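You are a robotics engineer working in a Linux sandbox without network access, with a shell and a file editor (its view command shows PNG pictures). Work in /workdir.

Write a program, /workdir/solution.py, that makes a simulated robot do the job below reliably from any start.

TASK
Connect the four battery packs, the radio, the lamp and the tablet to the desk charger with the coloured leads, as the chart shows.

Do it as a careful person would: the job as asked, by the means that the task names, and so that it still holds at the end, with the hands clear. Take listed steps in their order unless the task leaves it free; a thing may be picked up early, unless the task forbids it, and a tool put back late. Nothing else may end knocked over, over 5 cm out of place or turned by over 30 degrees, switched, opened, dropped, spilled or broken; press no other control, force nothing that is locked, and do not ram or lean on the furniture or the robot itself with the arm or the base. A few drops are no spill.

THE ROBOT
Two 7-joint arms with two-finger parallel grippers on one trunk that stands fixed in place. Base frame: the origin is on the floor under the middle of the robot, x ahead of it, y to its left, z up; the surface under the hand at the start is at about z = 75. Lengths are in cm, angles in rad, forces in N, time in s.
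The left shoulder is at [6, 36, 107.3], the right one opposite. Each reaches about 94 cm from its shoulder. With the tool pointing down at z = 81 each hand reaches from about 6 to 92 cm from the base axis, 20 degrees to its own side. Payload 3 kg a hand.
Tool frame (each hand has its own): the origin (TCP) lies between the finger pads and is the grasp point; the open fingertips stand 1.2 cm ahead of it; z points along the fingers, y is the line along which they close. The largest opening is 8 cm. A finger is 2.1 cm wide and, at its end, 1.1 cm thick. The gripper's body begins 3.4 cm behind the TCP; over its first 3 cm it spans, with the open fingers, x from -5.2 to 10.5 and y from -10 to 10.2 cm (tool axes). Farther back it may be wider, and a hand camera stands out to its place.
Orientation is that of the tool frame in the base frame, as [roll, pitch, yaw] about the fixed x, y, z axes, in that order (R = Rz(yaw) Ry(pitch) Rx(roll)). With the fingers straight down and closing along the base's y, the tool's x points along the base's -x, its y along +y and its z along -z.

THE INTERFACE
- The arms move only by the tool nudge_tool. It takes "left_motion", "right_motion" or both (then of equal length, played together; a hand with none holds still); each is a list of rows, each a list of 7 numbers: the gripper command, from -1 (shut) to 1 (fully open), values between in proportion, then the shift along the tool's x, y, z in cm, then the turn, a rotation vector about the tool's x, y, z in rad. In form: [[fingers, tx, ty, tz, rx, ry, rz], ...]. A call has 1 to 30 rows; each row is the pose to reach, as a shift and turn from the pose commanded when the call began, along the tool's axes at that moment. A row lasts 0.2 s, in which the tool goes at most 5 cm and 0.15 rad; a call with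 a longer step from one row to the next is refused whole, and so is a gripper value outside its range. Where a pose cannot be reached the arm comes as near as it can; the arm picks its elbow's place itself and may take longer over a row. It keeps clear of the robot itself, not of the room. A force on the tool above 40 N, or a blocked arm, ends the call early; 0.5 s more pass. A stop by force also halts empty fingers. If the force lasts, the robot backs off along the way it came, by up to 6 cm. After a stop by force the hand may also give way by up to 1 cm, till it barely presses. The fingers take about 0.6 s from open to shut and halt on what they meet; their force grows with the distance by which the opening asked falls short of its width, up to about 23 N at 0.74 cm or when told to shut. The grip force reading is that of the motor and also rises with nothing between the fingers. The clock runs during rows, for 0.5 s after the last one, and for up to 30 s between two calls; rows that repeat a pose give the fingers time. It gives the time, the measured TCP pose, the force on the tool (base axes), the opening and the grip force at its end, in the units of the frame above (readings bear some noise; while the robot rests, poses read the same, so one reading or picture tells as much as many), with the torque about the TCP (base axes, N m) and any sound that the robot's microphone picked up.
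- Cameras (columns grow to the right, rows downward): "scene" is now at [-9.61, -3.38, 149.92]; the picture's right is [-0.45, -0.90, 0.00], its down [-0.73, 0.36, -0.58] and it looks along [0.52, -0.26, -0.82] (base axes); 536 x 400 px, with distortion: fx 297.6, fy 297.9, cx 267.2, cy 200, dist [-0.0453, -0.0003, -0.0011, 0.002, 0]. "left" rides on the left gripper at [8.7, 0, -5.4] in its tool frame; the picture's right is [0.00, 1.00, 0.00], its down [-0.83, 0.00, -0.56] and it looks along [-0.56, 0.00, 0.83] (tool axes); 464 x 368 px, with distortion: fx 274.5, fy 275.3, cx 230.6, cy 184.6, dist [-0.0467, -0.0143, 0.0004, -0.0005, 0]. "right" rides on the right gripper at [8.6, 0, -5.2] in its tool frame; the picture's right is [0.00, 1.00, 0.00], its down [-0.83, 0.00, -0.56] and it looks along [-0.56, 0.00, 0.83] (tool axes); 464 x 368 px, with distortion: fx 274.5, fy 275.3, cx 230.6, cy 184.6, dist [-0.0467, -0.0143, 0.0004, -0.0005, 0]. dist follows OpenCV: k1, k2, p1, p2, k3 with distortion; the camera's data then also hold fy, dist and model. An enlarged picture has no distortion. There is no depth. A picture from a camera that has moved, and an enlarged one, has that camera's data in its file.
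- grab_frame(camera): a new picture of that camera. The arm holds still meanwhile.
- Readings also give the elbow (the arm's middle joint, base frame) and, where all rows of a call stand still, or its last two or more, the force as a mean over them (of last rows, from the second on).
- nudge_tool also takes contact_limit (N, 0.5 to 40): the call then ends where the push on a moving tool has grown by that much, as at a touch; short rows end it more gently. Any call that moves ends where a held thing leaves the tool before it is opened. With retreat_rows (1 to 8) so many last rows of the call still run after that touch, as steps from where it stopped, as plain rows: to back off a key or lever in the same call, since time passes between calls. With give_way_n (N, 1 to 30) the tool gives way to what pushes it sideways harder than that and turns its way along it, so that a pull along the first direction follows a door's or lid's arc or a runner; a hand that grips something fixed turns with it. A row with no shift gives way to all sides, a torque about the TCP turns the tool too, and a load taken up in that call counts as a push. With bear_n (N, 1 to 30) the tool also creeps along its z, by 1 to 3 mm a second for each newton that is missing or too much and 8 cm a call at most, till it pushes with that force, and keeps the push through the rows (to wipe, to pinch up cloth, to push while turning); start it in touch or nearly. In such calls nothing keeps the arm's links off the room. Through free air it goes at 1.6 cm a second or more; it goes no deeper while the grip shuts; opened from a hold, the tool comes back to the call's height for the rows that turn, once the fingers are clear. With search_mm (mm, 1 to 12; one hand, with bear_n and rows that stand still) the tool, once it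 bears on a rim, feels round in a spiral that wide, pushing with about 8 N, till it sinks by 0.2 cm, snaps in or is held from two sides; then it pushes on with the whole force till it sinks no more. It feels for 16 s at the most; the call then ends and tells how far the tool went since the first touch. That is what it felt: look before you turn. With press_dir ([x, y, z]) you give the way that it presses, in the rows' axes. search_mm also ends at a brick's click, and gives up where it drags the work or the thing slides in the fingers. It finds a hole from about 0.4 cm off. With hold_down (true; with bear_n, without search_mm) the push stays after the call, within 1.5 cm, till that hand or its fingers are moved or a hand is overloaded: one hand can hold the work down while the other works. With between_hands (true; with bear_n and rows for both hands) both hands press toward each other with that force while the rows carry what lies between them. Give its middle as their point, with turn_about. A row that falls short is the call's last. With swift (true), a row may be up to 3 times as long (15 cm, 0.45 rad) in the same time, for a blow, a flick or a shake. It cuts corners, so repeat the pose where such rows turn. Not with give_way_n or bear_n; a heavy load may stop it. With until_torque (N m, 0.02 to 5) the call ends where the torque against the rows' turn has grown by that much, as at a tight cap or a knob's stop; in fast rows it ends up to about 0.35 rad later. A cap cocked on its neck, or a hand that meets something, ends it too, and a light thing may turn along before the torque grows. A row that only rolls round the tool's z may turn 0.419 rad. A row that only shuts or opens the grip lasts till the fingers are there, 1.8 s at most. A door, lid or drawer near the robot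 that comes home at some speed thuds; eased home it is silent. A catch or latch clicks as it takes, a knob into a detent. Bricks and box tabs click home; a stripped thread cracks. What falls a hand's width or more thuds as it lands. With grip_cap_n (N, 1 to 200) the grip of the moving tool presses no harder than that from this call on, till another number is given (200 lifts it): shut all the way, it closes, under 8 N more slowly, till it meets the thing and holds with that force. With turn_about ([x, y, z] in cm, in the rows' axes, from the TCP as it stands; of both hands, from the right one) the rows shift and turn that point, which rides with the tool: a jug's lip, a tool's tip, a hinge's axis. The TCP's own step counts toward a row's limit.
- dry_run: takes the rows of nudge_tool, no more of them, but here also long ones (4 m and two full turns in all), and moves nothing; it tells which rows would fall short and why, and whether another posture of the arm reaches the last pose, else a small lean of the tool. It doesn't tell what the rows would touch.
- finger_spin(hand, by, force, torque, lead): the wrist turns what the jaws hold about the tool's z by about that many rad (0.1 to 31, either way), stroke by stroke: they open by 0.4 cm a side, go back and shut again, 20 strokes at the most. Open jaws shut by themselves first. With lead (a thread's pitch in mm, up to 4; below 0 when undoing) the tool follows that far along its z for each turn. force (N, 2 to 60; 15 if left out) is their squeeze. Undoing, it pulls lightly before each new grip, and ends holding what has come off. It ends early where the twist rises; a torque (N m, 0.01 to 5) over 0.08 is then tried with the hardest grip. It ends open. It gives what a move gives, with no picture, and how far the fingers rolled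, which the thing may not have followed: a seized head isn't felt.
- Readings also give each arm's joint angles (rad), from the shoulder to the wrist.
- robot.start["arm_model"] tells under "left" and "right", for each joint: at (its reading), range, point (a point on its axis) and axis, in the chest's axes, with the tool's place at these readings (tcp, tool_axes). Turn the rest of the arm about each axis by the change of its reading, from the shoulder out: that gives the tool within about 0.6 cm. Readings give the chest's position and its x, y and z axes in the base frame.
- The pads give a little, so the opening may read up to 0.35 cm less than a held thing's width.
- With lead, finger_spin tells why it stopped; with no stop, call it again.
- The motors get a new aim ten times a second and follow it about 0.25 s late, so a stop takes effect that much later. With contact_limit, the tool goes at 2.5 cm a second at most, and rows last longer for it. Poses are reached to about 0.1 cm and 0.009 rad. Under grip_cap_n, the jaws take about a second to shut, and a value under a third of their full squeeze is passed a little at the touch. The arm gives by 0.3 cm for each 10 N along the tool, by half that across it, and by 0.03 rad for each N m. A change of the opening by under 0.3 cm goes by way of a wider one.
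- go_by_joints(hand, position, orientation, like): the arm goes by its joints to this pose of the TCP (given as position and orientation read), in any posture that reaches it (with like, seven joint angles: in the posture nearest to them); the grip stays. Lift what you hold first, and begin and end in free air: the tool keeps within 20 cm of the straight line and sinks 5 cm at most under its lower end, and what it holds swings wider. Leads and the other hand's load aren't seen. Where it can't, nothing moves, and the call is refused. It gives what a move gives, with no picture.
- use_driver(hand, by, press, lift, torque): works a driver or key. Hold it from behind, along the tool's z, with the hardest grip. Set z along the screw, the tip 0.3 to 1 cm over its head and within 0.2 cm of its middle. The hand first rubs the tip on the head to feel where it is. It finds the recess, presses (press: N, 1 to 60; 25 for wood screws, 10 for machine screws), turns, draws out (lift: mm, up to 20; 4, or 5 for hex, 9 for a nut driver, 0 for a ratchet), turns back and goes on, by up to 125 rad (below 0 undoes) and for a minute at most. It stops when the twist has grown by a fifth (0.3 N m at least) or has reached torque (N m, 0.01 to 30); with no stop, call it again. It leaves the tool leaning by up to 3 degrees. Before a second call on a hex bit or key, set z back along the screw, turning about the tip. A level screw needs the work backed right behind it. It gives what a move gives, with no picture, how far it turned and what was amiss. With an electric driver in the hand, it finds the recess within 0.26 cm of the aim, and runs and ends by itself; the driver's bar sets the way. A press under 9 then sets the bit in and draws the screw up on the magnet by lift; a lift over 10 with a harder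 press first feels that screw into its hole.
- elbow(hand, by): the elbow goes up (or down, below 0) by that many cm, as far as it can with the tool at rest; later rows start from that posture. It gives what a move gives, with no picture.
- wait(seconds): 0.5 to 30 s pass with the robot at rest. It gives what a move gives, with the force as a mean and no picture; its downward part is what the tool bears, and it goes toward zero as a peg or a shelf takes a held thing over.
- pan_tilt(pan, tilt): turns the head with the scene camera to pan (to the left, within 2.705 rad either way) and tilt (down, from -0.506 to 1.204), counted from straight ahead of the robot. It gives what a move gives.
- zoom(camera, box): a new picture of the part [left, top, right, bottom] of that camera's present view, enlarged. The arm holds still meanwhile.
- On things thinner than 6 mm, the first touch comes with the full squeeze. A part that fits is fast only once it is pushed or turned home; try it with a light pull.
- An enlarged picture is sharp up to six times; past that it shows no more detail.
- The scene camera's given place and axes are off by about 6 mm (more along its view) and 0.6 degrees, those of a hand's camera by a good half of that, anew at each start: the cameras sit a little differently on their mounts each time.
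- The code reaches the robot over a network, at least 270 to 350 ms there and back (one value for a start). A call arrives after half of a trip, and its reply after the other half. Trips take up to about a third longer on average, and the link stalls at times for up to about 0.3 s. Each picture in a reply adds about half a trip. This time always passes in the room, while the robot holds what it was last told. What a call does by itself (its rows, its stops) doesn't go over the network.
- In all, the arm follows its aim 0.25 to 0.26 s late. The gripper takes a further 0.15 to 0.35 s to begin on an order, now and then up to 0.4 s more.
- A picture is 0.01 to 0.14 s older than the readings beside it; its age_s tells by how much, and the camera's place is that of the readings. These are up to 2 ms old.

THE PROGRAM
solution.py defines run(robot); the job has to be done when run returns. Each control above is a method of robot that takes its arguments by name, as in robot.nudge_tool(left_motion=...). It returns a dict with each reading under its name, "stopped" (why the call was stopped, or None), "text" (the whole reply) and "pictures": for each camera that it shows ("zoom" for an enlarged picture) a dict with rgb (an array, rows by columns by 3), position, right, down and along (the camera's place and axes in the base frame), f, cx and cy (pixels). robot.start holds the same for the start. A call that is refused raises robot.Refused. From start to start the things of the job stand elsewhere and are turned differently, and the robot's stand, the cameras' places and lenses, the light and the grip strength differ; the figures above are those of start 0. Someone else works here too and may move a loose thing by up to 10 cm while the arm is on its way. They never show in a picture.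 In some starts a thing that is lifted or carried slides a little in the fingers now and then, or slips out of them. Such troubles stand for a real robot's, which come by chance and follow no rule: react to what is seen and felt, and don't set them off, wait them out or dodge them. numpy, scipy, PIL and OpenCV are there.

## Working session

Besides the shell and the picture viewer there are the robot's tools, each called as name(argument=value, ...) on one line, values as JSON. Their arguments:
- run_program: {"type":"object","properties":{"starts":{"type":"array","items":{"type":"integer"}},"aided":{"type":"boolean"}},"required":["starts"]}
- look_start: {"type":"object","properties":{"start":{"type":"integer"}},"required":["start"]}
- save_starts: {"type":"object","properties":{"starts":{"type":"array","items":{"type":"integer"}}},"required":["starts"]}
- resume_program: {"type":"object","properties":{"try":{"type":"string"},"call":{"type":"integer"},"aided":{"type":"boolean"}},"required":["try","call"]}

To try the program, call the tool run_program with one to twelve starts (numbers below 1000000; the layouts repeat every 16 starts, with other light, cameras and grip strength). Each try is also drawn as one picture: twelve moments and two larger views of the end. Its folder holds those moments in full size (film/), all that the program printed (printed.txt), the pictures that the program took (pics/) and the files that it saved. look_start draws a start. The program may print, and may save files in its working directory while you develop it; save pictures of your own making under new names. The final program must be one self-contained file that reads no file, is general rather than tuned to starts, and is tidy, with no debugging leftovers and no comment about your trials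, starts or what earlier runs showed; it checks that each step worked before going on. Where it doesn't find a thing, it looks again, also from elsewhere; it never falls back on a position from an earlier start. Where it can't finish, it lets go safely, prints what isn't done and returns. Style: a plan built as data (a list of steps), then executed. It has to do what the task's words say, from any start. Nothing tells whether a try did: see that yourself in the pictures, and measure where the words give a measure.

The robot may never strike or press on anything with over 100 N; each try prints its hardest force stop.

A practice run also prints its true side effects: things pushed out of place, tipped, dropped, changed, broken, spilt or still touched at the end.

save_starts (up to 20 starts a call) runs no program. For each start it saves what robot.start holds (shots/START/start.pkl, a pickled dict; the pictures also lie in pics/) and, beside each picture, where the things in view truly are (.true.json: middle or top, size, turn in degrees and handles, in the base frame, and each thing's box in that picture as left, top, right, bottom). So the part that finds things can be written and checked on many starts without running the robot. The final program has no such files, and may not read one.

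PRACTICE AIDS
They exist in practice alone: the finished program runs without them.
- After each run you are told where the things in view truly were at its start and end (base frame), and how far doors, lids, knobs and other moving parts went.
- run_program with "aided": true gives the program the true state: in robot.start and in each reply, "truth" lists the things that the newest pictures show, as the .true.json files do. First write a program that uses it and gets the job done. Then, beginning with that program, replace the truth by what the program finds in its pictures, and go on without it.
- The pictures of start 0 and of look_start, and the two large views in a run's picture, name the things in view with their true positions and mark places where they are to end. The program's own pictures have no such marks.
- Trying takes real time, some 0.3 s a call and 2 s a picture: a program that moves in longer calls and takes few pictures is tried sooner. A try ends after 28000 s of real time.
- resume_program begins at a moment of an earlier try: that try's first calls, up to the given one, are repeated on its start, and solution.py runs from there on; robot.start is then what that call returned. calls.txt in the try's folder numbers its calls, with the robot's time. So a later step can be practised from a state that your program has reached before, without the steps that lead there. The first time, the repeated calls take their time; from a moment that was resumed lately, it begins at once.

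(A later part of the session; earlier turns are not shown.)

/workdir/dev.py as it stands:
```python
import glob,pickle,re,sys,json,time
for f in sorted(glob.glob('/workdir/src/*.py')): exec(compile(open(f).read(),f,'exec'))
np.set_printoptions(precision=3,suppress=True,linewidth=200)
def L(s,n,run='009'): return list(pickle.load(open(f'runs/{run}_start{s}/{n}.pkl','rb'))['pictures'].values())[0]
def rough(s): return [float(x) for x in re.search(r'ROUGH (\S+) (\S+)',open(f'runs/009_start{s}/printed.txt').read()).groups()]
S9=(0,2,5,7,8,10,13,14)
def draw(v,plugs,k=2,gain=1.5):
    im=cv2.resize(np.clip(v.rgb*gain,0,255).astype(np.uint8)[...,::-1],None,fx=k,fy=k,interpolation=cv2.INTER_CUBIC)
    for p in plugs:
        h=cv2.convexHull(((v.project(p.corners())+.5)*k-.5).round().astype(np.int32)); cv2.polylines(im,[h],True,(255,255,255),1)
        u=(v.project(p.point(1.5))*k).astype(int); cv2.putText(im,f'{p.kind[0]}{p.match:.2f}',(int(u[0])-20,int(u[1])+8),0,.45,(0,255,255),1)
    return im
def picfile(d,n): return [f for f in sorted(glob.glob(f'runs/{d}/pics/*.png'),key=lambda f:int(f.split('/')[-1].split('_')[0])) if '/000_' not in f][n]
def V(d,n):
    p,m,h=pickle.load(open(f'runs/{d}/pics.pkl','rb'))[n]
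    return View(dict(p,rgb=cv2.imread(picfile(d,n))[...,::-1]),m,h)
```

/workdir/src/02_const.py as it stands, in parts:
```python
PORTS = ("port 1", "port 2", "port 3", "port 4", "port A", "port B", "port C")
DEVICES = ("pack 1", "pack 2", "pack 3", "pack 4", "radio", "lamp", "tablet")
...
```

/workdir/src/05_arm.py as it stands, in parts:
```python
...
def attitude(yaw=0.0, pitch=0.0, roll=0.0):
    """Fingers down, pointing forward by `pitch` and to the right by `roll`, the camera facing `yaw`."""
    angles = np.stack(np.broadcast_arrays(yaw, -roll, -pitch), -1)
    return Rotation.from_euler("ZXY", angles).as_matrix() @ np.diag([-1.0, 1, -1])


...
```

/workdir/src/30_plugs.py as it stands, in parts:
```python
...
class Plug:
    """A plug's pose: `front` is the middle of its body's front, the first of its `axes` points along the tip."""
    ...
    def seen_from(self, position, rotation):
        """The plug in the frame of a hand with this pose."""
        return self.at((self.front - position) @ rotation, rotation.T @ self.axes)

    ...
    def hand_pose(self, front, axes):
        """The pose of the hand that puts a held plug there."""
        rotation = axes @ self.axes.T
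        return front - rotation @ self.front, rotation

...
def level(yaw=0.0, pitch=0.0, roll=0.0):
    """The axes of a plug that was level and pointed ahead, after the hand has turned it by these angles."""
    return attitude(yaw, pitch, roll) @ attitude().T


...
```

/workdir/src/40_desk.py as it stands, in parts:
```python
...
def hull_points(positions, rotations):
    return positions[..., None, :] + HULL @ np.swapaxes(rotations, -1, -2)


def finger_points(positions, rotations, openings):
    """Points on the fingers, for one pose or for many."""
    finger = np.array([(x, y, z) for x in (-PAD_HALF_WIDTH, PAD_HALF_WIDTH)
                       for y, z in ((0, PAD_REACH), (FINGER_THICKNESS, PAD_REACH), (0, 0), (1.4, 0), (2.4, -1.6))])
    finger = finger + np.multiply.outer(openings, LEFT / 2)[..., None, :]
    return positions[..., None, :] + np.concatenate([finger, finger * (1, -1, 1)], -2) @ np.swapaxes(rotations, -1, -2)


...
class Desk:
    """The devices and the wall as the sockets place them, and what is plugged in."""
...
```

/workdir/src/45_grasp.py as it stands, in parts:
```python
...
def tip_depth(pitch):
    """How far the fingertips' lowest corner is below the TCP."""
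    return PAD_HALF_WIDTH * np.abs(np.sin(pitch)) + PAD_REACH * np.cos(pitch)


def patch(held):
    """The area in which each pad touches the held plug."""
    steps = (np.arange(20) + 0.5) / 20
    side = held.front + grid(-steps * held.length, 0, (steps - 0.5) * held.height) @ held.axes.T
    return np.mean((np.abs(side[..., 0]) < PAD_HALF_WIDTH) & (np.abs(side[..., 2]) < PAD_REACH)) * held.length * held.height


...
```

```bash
            before, between, after = plug.middle[1] - other.middle[1], goal[1] - other.middle[1], goal[1] - desk.sockets[second][1]
            cost = 2 * (before * between < 0) + 0.7 * (between * after < 0) + max(0, abs(between) - 15) / 6
            cost += 3 * (before * between < 0 and between * after < 0)
            cost += (abs(between) < 3) * (6 if other.middle[0] > desk.face - 8 else 1.5)
            grasps = plan_grasp(desk, plug, first), plan_grasp(desk, left_lying(other, goal), second)
            cost += sum(grasp.cost if grasp else otherwise for grasp, otherwise in zip(grasps, (50, 5)))
            options.append((cost, {first: plug, second: other}))
    log("ENDS", colour, [(round(float(c), 1), [(s, round(float(p.middle[1]), 1)) for s, p in o.items()]) for c, o in options])  #DBG
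    best = min(options, key=lambda option: option[0])[1]
    lying.update(best)
    return list(best)


def hindrance(worker, earlier, later):
    """How much harder the work gets if one lead is connected before the other."""
    desk = worker.desk
    ends = np.array([desk.sockets[socket] for socket in worker.loose(earlier)])
    half = abs(ends[0, 1] - ends[1, 1]) / 2
    depth = np.sqrt(max(9, 2 * (CABLE_LENGTH / np.pi) ** 2 - half ** 2))
    axes, centre = np.array([depth, half]), ends.mean(0)[:2] - (3.3, 0)
    loop = centre - axes * heading(np.linspace(-np.pi / 2, np.pi / 2, 40))[:, :2]
    cost = 0.0
    for plug in filter(None, map(worker.lying.get, worker.loose(later))):
        at = plug.middle[:2]
        cost += 10 * (at[0] > desk.face - 7 and np.abs(ends[:, 1] - at[1]).min() < 3.5)
        cost += 2.5 * np.clip(3.5 - np.linalg.norm(loop - at, axis=1).min(), 0, 2) / 2
        cost += 0.5 * (np.linalg.norm(np.minimum(at - centre, (0, np.inf)) / axes) < 1)
    for plug in filter(None, map(worker.lying.get, worker.loose(earlier))):
        zone = plug.front + grid(np.linspace(-3, 0.5, 15), np.linspace(-1.8, 1.8, 19), 0) @ plug.axes.T
        cost += 25 * desk.look_up(desk.leads[later], zone).mean()
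    return cost


def plan_leads(worker):
    """A step for each socket: lead by lead, so that the finished ones are least in the way."""
    ends = {colour: order_ends(worker, colour) for colour in COLOURS}
    costs = {pair: hindrance(worker, *pair) for pair in itertools.permutations(COLOURS, 2)}
    order = min(itertools.permutations(COLOURS), key=lambda order: sum(map(costs.get, itertools.combinations(order, 2))))
    log("ORDER", order, {p: round(float(costs[p]), 1) for p in itertools.combinations(order, 2) if costs[p] > 0.3})  #DBG
    return [Step(Worker.plug_in, socket) for colour in order for socket in ends[colour]]


def execute(worker, plan):
    for step in plan:
        if step.socket in worker.desk.plugged:
            continue
        try:
            step.action(worker, *filter(None, [step.socket]))
        except Trouble as trouble:
            print(f"{step.socket or step.action.__name__}: {trouble}")
            log("GAVE UP", step, trouble)  #DBG


def run(robot):
    worker = Worker(robot)
    try:
        worker.make_room()
        worker.survey()
        if len(worker.scan(COLOURS)) < len(PLUG_FOR):
            worker.scan(COLOURS, closer=True)
        plan = plan_leads(worker) + [Step(Worker.inspect)]
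        for _ in range(2):
            execute(worker, plan)
            if len(worker.desk.plugged) == len(PLUG_FOR):
                break
    except (Trouble, robot.Refused) as trouble:
        print("Stopped:", trouble)
        log(traceback.format_exc())  #DBG
    worker.withdraw()
    missing = [socket for socket in PLUG_FOR if not worker.desk or socket not in worker.desk.plugged]
    print("Not connected: " + ", ".join(missing) if missing else "All leads are connected.")
    log("END", missing)  #DBG
E
cat > t7.py <<'E'
from dev import *
import dev
dev.log=lambda *a: print(*a) if a[0] in ('ENDS','ORDER') or (len(sys.argv)>2 and 'grasp' in str(a[0])) else None
OFF=dict(zip(DEVICES[:4]+PORTS+DEVICES[4:],(0,-3.4,-6.8,-10.2,-18.2,-21.1,-24,-26.9,-30.8,-33.7,-36.6,-45.4,-55,-64.4)))
CH={'red': ('port 4', 'pack 3'), 'orange': ('port A', 'lamp'), 'yellow': ('port 3', 'pack 4'), 'green': ('port C', 'tablet'), 'blue': ('port 2', 'pack 1'), 'purple': ('port B', 'radio'), 'black': ('port 1', 'pack 2')}
for s in eval(sys.argv[1]):
    X,Y=rough(s); w=Worker.__new__(Worker); w.lying={};w.colour_of={};w.partner={}
    for c,(a,b) in CH.items(): w.colour_of.update({a:c,b:c}); w.partner.update({a:b,b:a})
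    w.desk=d=Desk({k:np.array([X-.2,Y+4.9+o,78.6]) for k,o in OFF.items()})
    sp={c:[] for c in COLOURS}; t=time.time()
    for n in ('top0','top1','top2'):
        v=View(L(s,n),np.zeros(6),[]); im,ok=v.sample(d.table[::5,::5]); v.sort_colours(np.median(im[ok],0),d.table[::5,::5]); d.note_leads(v)
        for c in COLOURS: sp[c]+=spot_plugs(v,c,[PLUG_FOR[k] for k in w.loose(c)],d.table[:,d.around(v.position,21)[1]])
    print(s,sum(len(w.note_plugs(c,sp[c])) for c in COLOURS),time.time()-t); t=time.time()
    print([p.socket for p in plan_leads(w)],time.time()-t)
E
python build.py && python t7.py "(2,5)" v
```

```text
1317 lines
2 14 13.11491584777832
    grasp red round [ 67.632 -10.711  75.525] ypr [0.477 0.003 0.045] m0.93 port 4 ([-0.15, 0.35, 0.0, 2.1, 0.0, 1.2, 0.3], 0.66)
    grasp red round [ 69.769 -15.042  75.545] ypr [0.46 0.   0.  ] m0.00 pack 3 ([-0.3, 0.48, 0.0, 2.35, 0.0, 1.2, 0.0], 1.31)
    grasp red round [ 69.769 -15.042  75.545] ypr [ 0.46   0.    -0.012] m0.94 pack 3 ([-0.3, 0.48, 0.0, 2.35, 0.0, 1.2, 0.0], 1.31)
    grasp red round [ 67.734 -10.988  75.529] ypr [0.23 0.   0.  ] m0.00 port 4 ([0.0, 0.48, 0.0, 1.85, 0.0, 1.2, 0.3], 0.75)
    grasp red round [ 69.769 -15.042  75.545] ypr [ 0.46   0.    -0.012] m0.94 port 4 ([-0.3, 0.48, 0.0, 2.35, 0.0, 1.2, 0.0], 1.31)
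    grasp red round [ 67.632 -10.711  75.529] ypr [0.477 0.    0.   ] m0.00 pack 3 ([-0.15, 0.35, 0.0, 2.1, 0.0, 1.2, 0.3], 0.66)
    grasp red round [ 67.632 -10.711  75.525] ypr [0.477 0.003 0.045] m0.93 pack 3 ([-0.15, 0.35, 0.0, 2.1, 0.0, 1.2, 0.3], 0.66)
    grasp red round [ 69.882 -15.742  75.545] ypr [-0.14  0.    0.  ] m0.00 port 4 ([0.0, 0.48, 0.12, 2.35, 0.0, 1.2, 0.3], 1.64)
ENDS red [(10.0, [('port 4', -11.3), ('pack 3', -15.6)]), (4.1, [('pack 3', -15.6), ('port 4', -11.3)]), (2.0, [('port 4', -15.6), ('pack 3', -11.3)]), (2.7, [('pack 3', -11.3), ('port 4', -15.6)])]
    grasp orange flat [ 58.459 -42.058  75.461] ypr [-0.134 -0.002  0.003] m0.94 port A ([0.0, 0.35, 0.0, 1.85, 0.0, 1.2, 0.0], 0.0)
    grasp orange small [ 57.376 -47.577  75.468] ypr [-0.93  0.    0.  ] m0.00 lamp ([0.0, 0.55, 0.12, 1.85, 0.0, 1.2, 0.3], 1.58)
    grasp orange small [ 57.828 -46.815  75.469] ypr [-0.139 -0.001  0.019] m0.93 lamp ([0.0, 0.55, 0.0, 1.85, 0.0, 1.2, 0.0], 0.71)
    grasp orange flat [ 58.459 -42.058  75.458] ypr [-0.134  0.     0.   ] m0.00 port A ([0.0, 0.35, 0.0, 1.85, 0.0, 1.2, 0.0], 0.0)
ENDS orange [(3.1, [('port A', -41.9), ('lamp', -46.7)]), (0.7, [('lamp', -46.7), ('port A', -41.9)])]
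    grasp yellow round [61.684  9.142 75.547] ypr [0.107 0.009 0.037] m0.92 port 3 ([0.0, 0.35, 0.0, 1.85, 0.0, 1.2, 0.0], 0.0)
    grasp yellow round [61.87   4.918 75.606] ypr [0.641 0.    0.   ] m0.00 pack 4 ([0.0, 0.2, 0.0, 1.85, 0.45, 1.2, 0.0], 1.15)
    grasp yellow round [62.104  4.301 75.578] ypr [ 0.084  0.023 -0.048] m0.92 pack 4 ([0.0, 0.35, 0.0, 1.85, 0.0, 1.2, 0.0], 0.18)
    grasp yellow round [61.678  9.189 75.558] ypr [0.146 0.    0.   ] m0.00 port 3 ([0.0, 0.35, 0.0, 1.85, 0.0, 1.2, 0.0], 0.01)
    grasp yellow round [62.104  4.301 75.578] ypr [ 0.084  0.023 -0.048] m0.92 port 3 ([0.0, 0.35, 0.0, 1.85, 0.0, 1.2, 0.0], 0.18)
    grasp yellow round [61.212  9.973 75.558] ypr [0.926 0.    0.   ] m0.00 pack 4 ([0.0, 0.35, -0.24, 2.35, 0.0, 2.0, -0.6], 2.34)
    grasp yellow round [61.684  9.142 75.547] ypr [0.107 0.009 0.037] m0.92 pack 4 ([0.0, 0.35, 0.0, 1.85, 0.0, 1.2, 0.0], 0.0)
    grasp yellow round [62.104  4.301 75.606] ypr [0.084 0.    0.   ] m0.00 port 3 ([0.0, 0.35, 0.0, 1.85, 0.0, 1.2, 0.0], 0.18)
ENDS yellow [(3.9, [('port 3', 9.0), ('pack 4', 4.2)]), (0.9, [('pack 4', 4.2), ('port 3', 9.0)]), (4.1, [('port 3', 4.2), ('pack 4', 9.0)]), (5.9, [('pack 4', 9.0), ('port 3', 4.2)])]
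    grasp green flat [ 62.586 -34.155  75.431] ypr [-0.502 -0.002 -0.017] m0.94 port C ([0.0, 0.48, 0.0, 2.1, 0.0, 1.2, 0.0], 0.36)
    grasp green small [ 60.248 -38.364  75.414] ypr [-0.489  0.     0.   ] m0.00 tablet ([0.0, 0.48, -0.12, 1.85, 0.0, 1.2, 0.0], 3.49)
    grasp green small [ 60.248 -38.364  75.418] ypr [-0.489 -0.003  0.042] m0.88 tablet ([0.0, 0.48, -0.12, 1.85, 0.0, 1.2, 0.0], 3.49)
    grasp green flat [ 62.569 -33.018  75.429] ypr [0.532 0.    0.   ] m0.00 port C ([0.0, 0.48, -0.24, 1.85, 0.0, 2.0, -0.6], 2.2)
ENDS green [(3.8, [('port C', -33.6), ('tablet', -37.8)]), (6.9, [('tablet', -37.8), ('port C', -33.6)])]
    grasp blue round [ 69.17  -31.238  75.546] ypr [ 0.314  0.004 -0.025] m0.94 port 2 ([-0.15, 0.48, 0.0, 2.35, 0.0, 1.2, 0.3], 0.98)
    grasp blue round [ 67.723 -27.102  75.552] ypr [-0.026  0.     0.   ] m0.00 pack 1 ([0.0, 0.2, 0.0, 1.85, 0.45, 1.2, 0.3], 1.01)
    grasp blue round [ 67.665 -26.701  75.55 ] ypr [ 0.314  0.002 -0.011] m0.94 pack 1 ([0.0, 0.48, 0.0, 2.35, 0.0, 1.2, 0.3], 0.74)
    grasp blue round [ 68.292 -32.78   75.55 ] ypr [-1.35  0.    0.  ] m0.00 port 2 ([0.15, 0.35, -0.35, 2.35, 0.0, 2.0, -0.6], 3.27)
    grasp blue round [ 67.665 -26.701  75.55 ] ypr [ 0.314  0.002 -0.011] m0.94 port 2 ([0.0, 0.48, 0.0, 2.35, 0.0, 1.2, 0.3], 0.74)
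    grasp blue round [ 69.149 -32.041  75.55 ] ypr [-0.368  0.     0.   ] m0.00 pack 1 ([0.0, 0.35, -0.24, 1.85, 0.0, 2.0, -0.6], 2.07)
    grasp blue round [ 69.17  -31.238  75.546] ypr [ 0.314  0.004 -0.025] m0.94 pack 1 ([-0.15, 0.48, 0.0, 2.35, 0.0, 1.2, 0.3], 0.98)
    grasp blue round [ 66.787 -28.242  75.552] ypr [-1.35  0.    0.  ] m0.00 port 2 ([-0.15, 0.35, -0.35, 2.35, 0.0, 2.0, -0.6], 2.99)
ENDS blue [(7.7, [('port 2', -31.6), ('pack 1', -27.1)]), (8.2, [('pack 1', -27.1), ('port 2', -31.6)]), (4.2, [('port 2', -27.1), ('pack 1', -31.6)]), (9.4, [('pack 1', -31.6), ('port 2', -27.1)])]
    grasp purple flat [ 69.048 -54.485  75.463] ypr [-0.215 -0.01  -0.008] m0.95 port B ([0.0, 0.48, 0.0, 1.85, 0.0, 1.2, -0.3], 0.19)
    grasp purple small [ 67.139 -60.037  75.443] ypr [-1.35  0.    0.  ] m0.00 radio ([0.15, 0.48, -0.35, 1.85, 0.0, 2.0, -0.6], 3.99)
    grasp purple small [ 68.012 -59.156  75.453] ypr [-0.211 -0.009 -0.024] m0.94 radio None
    grasp purple flat [ 68.878 -54.883  75.451] ypr [-0.595  0.     0.   ] m0.00 port B ([0.3, 0.48, -0.12, 2.1, 0.0, 1.2, 0.0], 1.57)
ENDS purple [(7.3, [('port B', -54.2), ('radio', -58.9)]), (57.7, [('radio', -58.9), ('port B', -54.2)])]
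    grasp black round [68.781 -2.481 75.529] ypr [-0.273 -0.005 -0.028] m0.93 port 1 ([0.0, 0.48, 0.0, 1.85, 0.0, 1.2, 0.0], 0.43)
    grasp black round [70.151  2.298 75.541] ypr [-0.116  0.     0.   ] m0.00 pack 2 ([0.0, 0.48, -0.12, 2.1, 0.0, 1.2, -0.3], 1.12)
    grasp black round [70.115  2.113 75.539] ypr [-0.272  0.001  0.032] m0.93 pack 2 ([0.15, 0.48, -0.12, 2.35, 0.0, 1.2, 0.0], 1.39)
    grasp black round [68.781 -2.481 75.523] ypr [-0.273  0.     0.   ] m0.00 port 1 ([0.0, 0.48, 0.0, 1.85, 0.0, 1.2, 0.0], 0.43)
    grasp black round [70.115  2.113 75.539] ypr [-0.272  0.001  0.032] m0.93 port 1 ([0.15, 0.48, -0.12, 2.35, 0.0, 1.2, 0.0], 1.39)
    grasp black round [68.781 -2.481 75.523] ypr [-0.273  0.     0.   ] m0.00 pack 2 ([0.0, 0.48, 0.0, 1.85, 0.0, 1.2, 0.0], 0.43)
    grasp black round [68.781 -2.481 75.529] ypr [-0.273 -0.005 -0.028] m0.93 pack 2 ([0.0, 0.48, 0.0, 1.85, 0.0, 1.2, 0.0], 0.43)
    grasp black round [70.115  2.113 75.541] ypr [-0.272  0.     0.   ] m0.00 port 1 ([0.15, 0.48, -0.12, 2.35, 0.0, 1.2, 0.0], 1.39)
ENDS black [(1.5, [('port 1', -2.2), ('pack 2', 2.4)]), (1.8, [('pack 2', 2.4), ('port 1', -2.2)]), (3.8, [('port 1', 2.4), ('pack 2', -2.2)]), (9.8, [('pack 2', -2.2), ('port 1', 2.4)])]
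ORDER ('black', 'red', 'yellow', 'blue', 'orange', 'purple', 'green') {('black', 'red'): 12.4, ('black', 'yellow'): 3.0, ('orange', 'green'): 1.3, ('purple', 'green'): 3.4}
['port 1', 'pack 2', 'port 4', 'pack 3', 'pack 4', 'port 3', 'port 2', 'pack 1', 'lamp', 'port A', 'port B', 'radio', 'port C', 'tablet'] 23.776463270187378
5 14 11.564122200012207
    grasp red round [ 59.04  -13.71   75.508] ypr [0.038 0.015 0.039] m0.91 port 4 ([0.0, 0.35, 0.0, 2.1, 0.0, 1.2, -0.3], 0.39)
    grasp red round [ 59.145 -18.46   75.521] ypr [0.039 0.    0.   ] m0.00 pack 3 ([0.0, 0.35, 0.0, 1.85, 0.0, 1.2, 0.3], 0.12)
    grasp red round [ 59.145 -18.46   75.511] ypr [0.039 0.009 0.066] m0.90 pack 3 ([0.0, 0.35, 0.0, 1.85, 0.0, 1.2, 0.3], 0.12)
    grasp red round [ 59.04  -13.71   75.526] ypr [0.038 0.    0.   ] m0.00 port 4 ([0.0, 0.35, 0.0, 2.1, 0.0, 1.2, -0.3], 0.39)
    grasp red round [ 59.145 -18.46   75.511] ypr [0.039 0.009 0.066] m0.90 port 4 ([0.0, 0.35, 0.0, 1.85, 0.0, 1.2, 0.3], 0.12)
    grasp red round [ 58.995 -13.426  75.526] ypr [0.278 0.    0.   ] m0.00 pack 3 ([0.0, 0.48, 0.0, 2.1, 0.0, 1.2, -0.3], 0.59)
    grasp red round [ 59.04  -13.71   75.508] ypr [0.038 0.015 0.039] m0.91 pack 3 ([0.0, 0.35, 0.0, 2.1, 0.0, 1.2, -0.3], 0.39)
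    grasp red round [ 59.146 -18.522  75.521] ypr [-0.013  0.     0.   ] m0.00 port 4 ([0.0, 0.35, 0.0, 1.85, 0.0, 1.2, 0.0], 0.09)
ENDS red [(2.5, [('port 4', -13.8), ('pack 3', -18.5)]), (2.5, [('pack 3', -18.5), ('port 4', -13.8)]), (0.7, [('port 4', -18.5), ('pack 3', -13.8)]), (0.5, [('pack 3', -13.8), ('port 4', -18.5)])]
    grasp orange flat [ 58.645 -50.458  75.432] ypr [0.185 0.002 0.056] m0.93 port A ([0.0, 0.35, 0.12, 1.85, 0.0, 1.2, 0.3], 0.79)
    grasp orange small [ 59.334 -56.683  75.476] ypr [-0.798  0.     0.   ] m0.00 lamp ([0.3, 0.55, -0.35, 1.85, 0.0, 2.0, -0.6], 3.82)
    grasp orange small [ 59.658 -55.628  75.477] ypr [ 0.203 -0.001  0.03 ] m0.91 lamp ([0.0, 0.55, 0.0, 1.85, 0.0, 1.2, 0.0], 0.75)
    grasp orange flat [ 58.645 -50.458  75.435] ypr [0.185 0.    0.   ] m0.00 port A ([0.0, 0.35, 0.12, 1.85, 0.0, 1.2, 0.3], 0.79)
ENDS orange [(6.1, [('port A', -50.7), ('lamp', -55.9)]), (1.5, [('lamp', -55.9), ('port A', -50.7)])]
    grasp yellow round [ 46.497 -12.921  75.55 ] ypr [-0.177 -0.001 -0.015] m0.95 port 3 ([0.0, 0.2, 0.0, 1.85, 0.45, 1.2, 0.3], 1.07)
    grasp yellow round [47.728 -7.527 75.538] ypr [0.244 0.    0.   ] m0.00 pack 4 ([0.0, 0.2, 0.0, 1.85, 0.45, 1.2, 0.3], 1.0)
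    grasp yellow round [47.717 -8.147 75.535] ypr [-0.278  0.003 -0.022] m0.93 pack 4 ([0.0, 0.35, -0.12, 1.85, 0.0, 1.2, 0.0], 0.63)
    grasp yellow round [ 46.497 -12.921  75.549] ypr [-0.177  0.     0.   ] m0.00 port 3 ([0.0, 0.2, 0.0, 1.85, 0.45, 1.2, 0.3], 1.07)
    grasp yellow round [47.717 -8.147 75.535] ypr [-0.278  0.003 -0.022] m0.93 port 3 ([0.0, 0.35, -0.12, 1.85, 0.0, 1.2, 0.0], 0.63)
    grasp yellow round [ 46.515 -12.741  75.549] ypr [-0.026  0.     0.   ] m0.00 pack 4 ([0.0, 0.35, 0.12, 2.1, 0.0, 1.2, 0.3], 1.0)
    grasp yellow round [ 46.497 -12.921  75.55 ] ypr [-0.177 -0.001 -0.015] m0.95 pack 4 ([0.0, 0.2, 0.0, 1.85, 0.45, 1.2, 0.3], 1.07)
    grasp yellow round [47.717 -8.147 75.538] ypr [-0.278  0.     0.   ] m0.00 port 3 ([0.0, 0.35, -0.12, 1.85, 0.0, 1.2, 0.0], 0.63)
ENDS yellow [(2.4, [('port 3', -12.7), ('pack 4', -7.8)]), (3.2, [('pack 4', -7.8), ('port 3', -12.7)]), (3.6, [('port 3', -7.8), ('pack 4', -12.7)]), (2.4, [('pack 4', -12.7), ('port 3', -7.8)])]
    grasp green flat [ 53.513 -41.332  75.427] ypr [ 0.349 -0.029 -0.004] m0.92 port C ([0.0, 0.48, 0.0, 2.1, 0.0, 1.2, 0.3], 0.9)
    grasp green small [ 55.115 -46.181  75.434] ypr [0.356 0.    0.   ] m0.00 tablet ([0.0, 0.35, 0.0, 1.85, 0.0, 1.2, 0.3], 2.71)
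    grasp green small [ 55.115 -46.181  75.43 ] ypr [0.356 0.003 0.033] m0.94 tablet ([0.0, 0.35, 0.0, 1.85, 0.0, 1.2, 0.3], 2.71)
    grasp green flat [ 53.087 -40.78   75.393] ypr [0.966 0.    0.   ] m0.00 port C ([0.0, 0.48, 0.12, 1.85, 0.0, 1.2, 0.3], 0.91)
ENDS green [(3.6, [('port C', -41.7), ('tablet', -46.6)]), (5.0, [('tablet', -46.6), ('port C', -41.7)])]
    grasp blue round [ 53.679 -29.15   75.521] ypr [-0.511 -0.004  0.067] m0.92 port 2 ([0.0, 0.35, 0.0, 1.85, 0.0, 1.2, 0.0], 0.0)
    grasp blue round [ 51.31  -33.295  75.527] ypr [-0.541  0.     0.   ] m0.00 pack 1 ([0.0, 0.35, 0.0, 1.85, 0.0, 1.2, 0.0], 0.0)
    grasp blue round [ 51.325 -33.267  75.531] ypr [-0.515 -0.004 -0.029] m0.93 pack 1 ([0.0, 0.35, 0.0, 1.85, 0.0, 1.2, 0.0], 0.0)
    grasp blue round [ 53.083 -29.675  75.516] ypr [-1.185  0.     0.   ] m0.00 port 2 ([0.15, 0.48, 0.0, 1.85, 0.0, 2.0, -0.6], 1.12)
    grasp blue round [ 51.325 -33.267  75.531] ypr [-0.515 -0.004 -0.029] m0.93 port 2 ([0.0, 0.35, 0.0, 1.85, 0.0, 1.2, 0.0], 0.0)
    grasp blue round [ 53.679 -29.15   75.516] ypr [-0.511  0.     0.   ] m0.00 pack 1 ([0.0, 0.35, 0.0, 1.85, 0.0, 1.2, 0.0], 0.0)
    grasp blue round [ 53.679 -29.15   75.521] ypr [-0.511 -0.004  0.067] m0.92 pack 1 ([0.0, 0.35, 0.0, 1.85, 0.0, 1.2, 0.0], 0.0)
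    grasp blue round [ 50.553 -33.845  75.527] ypr [-1.342  0.     0.   ] m0.00 port 2 ([0.0, 0.2, 0.0, 1.85, 0.45, 1.2, 0.3], 1.69)
ENDS blue [(0.7, [('port 2', -28.6), ('pack 1', -32.7)]), (5.2, [('pack 1', -32.7), ('port 2', -28.6)]), (5.7, [('port 2', -32.7), ('pack 1', -28.6)]), (4.5, [('pack 1', -28.6), ('port 2', -32.7)])]
    grasp purple flat [ 56.075 -64.491  75.452] ypr [0.419 0.02  0.018] m0.93 port B ([0.0, 0.2, 0.35, 2.1, 0.0, 1.2, 0.0], 1.66)
    grasp purple small [ 57.25  -70.301  75.47 ] ypr [-1.35  0.    0.  ] m0.00 radio ([0.0, 0.48, -0.35, 2.1, 0.0, 2.0, -0.6], 3.06)
    grasp purple small [ 58.048 -68.709  75.452] ypr [0.421 0.015 0.013] m0.93 radio None
    grasp purple flat [ 56.13  -65.275  75.474] ypr [-0.279  0.     0.   ] m0.00 port B ([0.0, 0.35, 0.12, 1.85, 0.0, 1.2, 0.3], 0.79)
ENDS purple [(8.0, [('port B', -65.0), ('radio', -69.2)]), (57.1, [('radio', -69.2), ('port B', -65.0)])]
    grasp black round [60.856 -7.922 75.57 ] ypr [0.164 0.004 0.069] m0.88 port 1 ([-0.15, 0.48, 0.0, 2.35, 0.0, 1.2, 0.3], 1.33)
    grasp black round [59.801 -3.03  75.58 ] ypr [0.457 0.    0.   ] m0.00 pack 2 ([-0.3, 0.48, 0.0, 2.1, 0.0, 1.2, 0.3], 1.16)
    grasp black round [59.909 -3.371 75.574] ypr [ 0.157  0.005 -0.071] m0.85 pack 2 ([0.0, 0.48, 0.0, 2.1, 0.0, 1.2, 0.0], 0.23)
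    grasp black round [60.856 -7.922 75.574] ypr [0.164 0.    0.   ] m0.00 port 1 ([-0.15, 0.48, 0.0, 2.35, 0.0, 1.2, 0.3], 1.33)
    grasp black round [59.909 -3.371 75.574] ypr [ 0.157  0.005 -0.071] m0.85 port 1 ([0.0, 0.48, 0.0, 2.1, 0.0, 1.2, 0.0], 0.23)
    grasp black round [60.844 -7.86  75.574] ypr [0.216 0.    0.   ] m0.00 pack 2 ([-0.15, 0.48, 0.12, 2.1, 0.0, 1.2, 0.3], 1.48)
    grasp black round [60.856 -7.922 75.57 ] ypr [0.164 0.004 0.069] m0.88 pack 2 ([-0.15, 0.48, 0.0, 2.35, 0.0, 1.2, 0.3], 1.33)
    grasp black round [59.909 -3.371 75.58 ] ypr [0.157 0.    0.   ] m0.00 port 1 ([0.0, 0.48, 0.0, 2.1, 0.0, 1.2, 0.0], 0.23)
ENDS black [(2.6, [('port 1', -8.1), ('pack 2', -3.6)]), (1.6, [('pack 2', -3.6), ('port 1', -8.1)]), (3.7, [('port 1', -3.6), ('pack 2', -8.1)]), (8.3, [('pack 2', -8.1), ('port 1', -3.6)])]
ORDER ('black', 'red', 'yellow', 'blue', 'orange', 'purple', 'green') {('black', 'red'): 13.5, ('black', 'yellow'): 4.7, ('black', 'blue'): 0.8, ('red', 'yellow'): 2.9, ('red', 'blue'): 2.4, ('yellow', 'orange'): 0.7, ('orange', 'green'): 1.0, ('purple', 'green'): 3.0}
['pack 2', 'port 1', 'pack 3', 'port 4', 'pack 4', 'port 3', 'port 2', 'pack 1', 'lamp', 'port A', 'port B', 'radio', 'port C', 'tablet'] 19.95073699951172
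```

```bash
cd /workdir && cat > t8.py <<'E'
from dev import *
OFF=dict(zip(DEVICES[:4]+PORTS+DEVICES[4:],(0,-3.4,-6.8,-10.2,-18.2,-21.1,-24,-26.9,-30.8,-33.7,-36.6,-45.4,-55,-64.4)))
d=Desk({k:np.array([56.5,3.7+o,78.6]) for k,o in OFF.items()})
for sock,leans in (('tablet',((-0.11,0,0.12),(-.08,0,.14),(-.05,0,.16),(-.12,0,.14))),('lamp',((0,0,0),(0,.04,0))),('radio',((0,0,0),))):
 for tilt,back in ((.35,1.85),(.48,1.85),(.5,2.0),(.55,1.85),(.55,2.1),(.55,2.35)):
  held=Plug('g','small',np.array([back,0,.45-tip_depth(tilt)-.08]),np.eye(3)).seen_from(np.zeros(3),attitude(0,tilt))
  for lean in leans:
    P,R=held.hand_pose(d.sockets[sock],level(*lean)); pts=np.r_[hull_points(P,R),finger_points(P,R,1.3)]
    g=np.array([np.maximum(lo-pts,pts-hi).max(-1).min() for lo,hi in d.blocks])
    print(sock,tilt,back,lean,g[[2,3,4,5,6,7,10]].round(2),round(patch(held),2))
E
python t8.py
```

```text
tablet 0.35 1.85 (-0.11, 0, 0.12) [ 3.96  1.13 -1.03  0.24  1.11  1.71 -0.03] 0.81
tablet 0.35 1.85 (-0.08, 0, 0.14) [ 3.73  1.   -0.73  0.3   1.02  1.73  0.03] 0.81
tablet 0.35 1.85 (-0.05, 0, 0.16) [ 3.5   0.87 -0.58  0.36  1.12  1.62  0.06] 0.81
tablet 0.35 1.85 (-0.12, 0, 0.14) [ 3.73  1.   -1.15  0.22  1.    1.65  0.11] 0.81
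tablet 0.48 1.85 (-0.11, 0, 0.12) [ 3.79  1.26 -0.35  0.15  1.42  2.25  0.04] 0.7
tablet 0.48 1.85 (-0.08, 0, 0.14) [ 3.56  1.13 -0.53  0.21  1.43  2.17  0.08] 0.7
tablet 0.48 1.85 (-0.05, 0, 0.16) [ 3.64  1.19 -0.69  0.27  1.59  2.24  0.03] 0.7
tablet 0.48 1.85 (-0.12, 0, 0.14) [ 3.56  1.13 -0.47  0.13  1.31  2.17  0.18] 0.7
tablet 0.5 2.0 (-0.11, 0, 0.12) [ 3.75  1.27 -0.39  0.29  1.51  2.34  0.07] 0.58
tablet 0.5 2.0 (-0.08, 0, 0.14) [ 3.63  1.2  -0.56  0.35  1.67  2.35  0.09] 0.58
tablet 0.5 2.0 (-0.05, 0, 0.16) [ 3.69  1.39 -0.44  0.41  1.83  2.52  0.03] 0.58
tablet 0.5 2.0 (-0.12, 0, 0.14) [ 3.52  1.14 -0.52  0.27  1.45  2.23  0.21] 0.58
tablet 0.55 1.85 (-0.11, 0, 0.12) [ 3.63  1.29 -0.43  0.11  1.58  2.43  0.07] 0.68
tablet 0.55 1.85 (-0.08, 0, 0.14) [ 3.79  1.19 -0.47  0.17  1.73  2.53  0.08] 0.68
tablet 0.55 1.85 (-0.05, 0, 0.16) [ 3.68  1.38 -0.26  0.23  1.9   2.7   0.01] 0.68
tablet 0.55 1.85 (-0.12, 0, 0.14) [ 3.44  1.16 -0.55  0.09  1.51  2.35  0.21] 0.68
tablet 0.55 2.1 (-0.11, 0, 0.12) [ 3.83  1.29 -0.41  0.36  1.83  2.49  0.1 ] 0.5
tablet 0.55 2.1 (-0.08, 0, 0.14) [ 3.77  1.44 -0.22  0.42  1.98  2.68  0.1 ] 0.5
tablet 0.55 2.1 (-0.05, 0, 0.16) [ 3.66  1.6  -0.01  0.48  2.14  2.89  0.02] 0.5
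tablet 0.55 2.1 (-0.12, 0, 0.14) [ 3.69  1.17 -0.5   0.34  1.76  2.55  0.24] 0.5
tablet 0.55 2.35 (-0.11, 0, 0.12) [ 3.86  1.43 -0.16  0.61  2.07  2.74  0.12] 0.32
tablet 0.55 2.35 (-0.08, 0, 0.14) [3.75 1.69 0.03 0.67 2.23 2.93 0.12] 0.32
tablet 0.55 2.35 (-0.05, 0, 0.16) [3.65 1.6  0.24 0.73 2.29 3.14 0.03] 0.32
tablet 0.55 2.35 (-0.12, 0, 0.14) [ 3.68  1.32 -0.25  0.59  2.01  2.65  0.27] 0.32
lamp 0.35 1.85 (0, 0, 0) [ 0.12  0.45 -0.59  1.47  1.72  2.31  7.97] 0.81
lamp 0.35 1.85 (0, 0.04, 0) [ 0.13  0.47 -0.47  1.42  1.73  2.53  7.97] 0.81
lamp 0.48 1.85 (0, 0, 0) [ 0.43  0.36 -0.08  1.6   2.03  2.92  7.97] 0.7
lamp 0.48 1.85 (0, 0.04, 0) [ 0.42  0.39 -0.06  1.67  2.09  2.94  7.97] 0.7
lamp 0.5 2.0 (0, 0, 0) [ 0.47  0.5  -0.03  1.72  2.11  2.97  7.97] 0.58
lamp 0.5 2.0 (0, 0.04, 0) [0.63 0.53 0.23 1.88 2.33 3.13 7.97] 0.58
lamp 0.55 1.85 (0, 0, 0) [0.56 0.33 0.1  1.71 2.18 3.1  7.97] 0.68
lamp 0.55 1.85 (0, 0.04, 0) [0.7  0.36 0.41 1.87 2.4  3.31 7.97] 0.68
lamp 0.55 2.1 (0, 0, 0) [0.73 0.58 0.35 1.96 2.43 3.25 7.97] 0.5
lamp 0.55 2.1 (0, 0.04, 0) [0.95 0.61 0.66 2.12 2.65 3.56 7.97] 0.5
lamp 0.55 2.35 (0, 0, 0) [0.98 0.83 0.6  2.21 2.68 3.5  7.97] 0.32
lamp 0.55 2.35 (0, 0.04, 0) [1.2  0.86 0.91 2.15 2.9  3.81 7.97] 0.32
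radio 0.35 1.85 (0, 0, 0) [ 0.12  1.87  0.11  5.    5.    5.   17.57] 0.81
radio 0.48 1.85 (0, 0, 0) [ 0.36  2.    0.6   5.    5.    5.   17.57] 0.7
radio 0.5 2.0 (0, 0, 0) [ 0.47  2.02  0.6   5.    5.    5.   17.57] 0.58
radio 0.55 1.85 (0, 0, 0) [ 0.33  2.04  0.6   5.    5.    5.   17.57] 0.68
radio 0.55 2.1 (0, 0, 0) [ 0.58  2.04  0.6   5.    5.    5.   17.57] 0.5
radio 0.55 2.35 (0, 0, 0) [ 0.83  2.21  0.6   5.    5.    5.   17.57] 0.32
```

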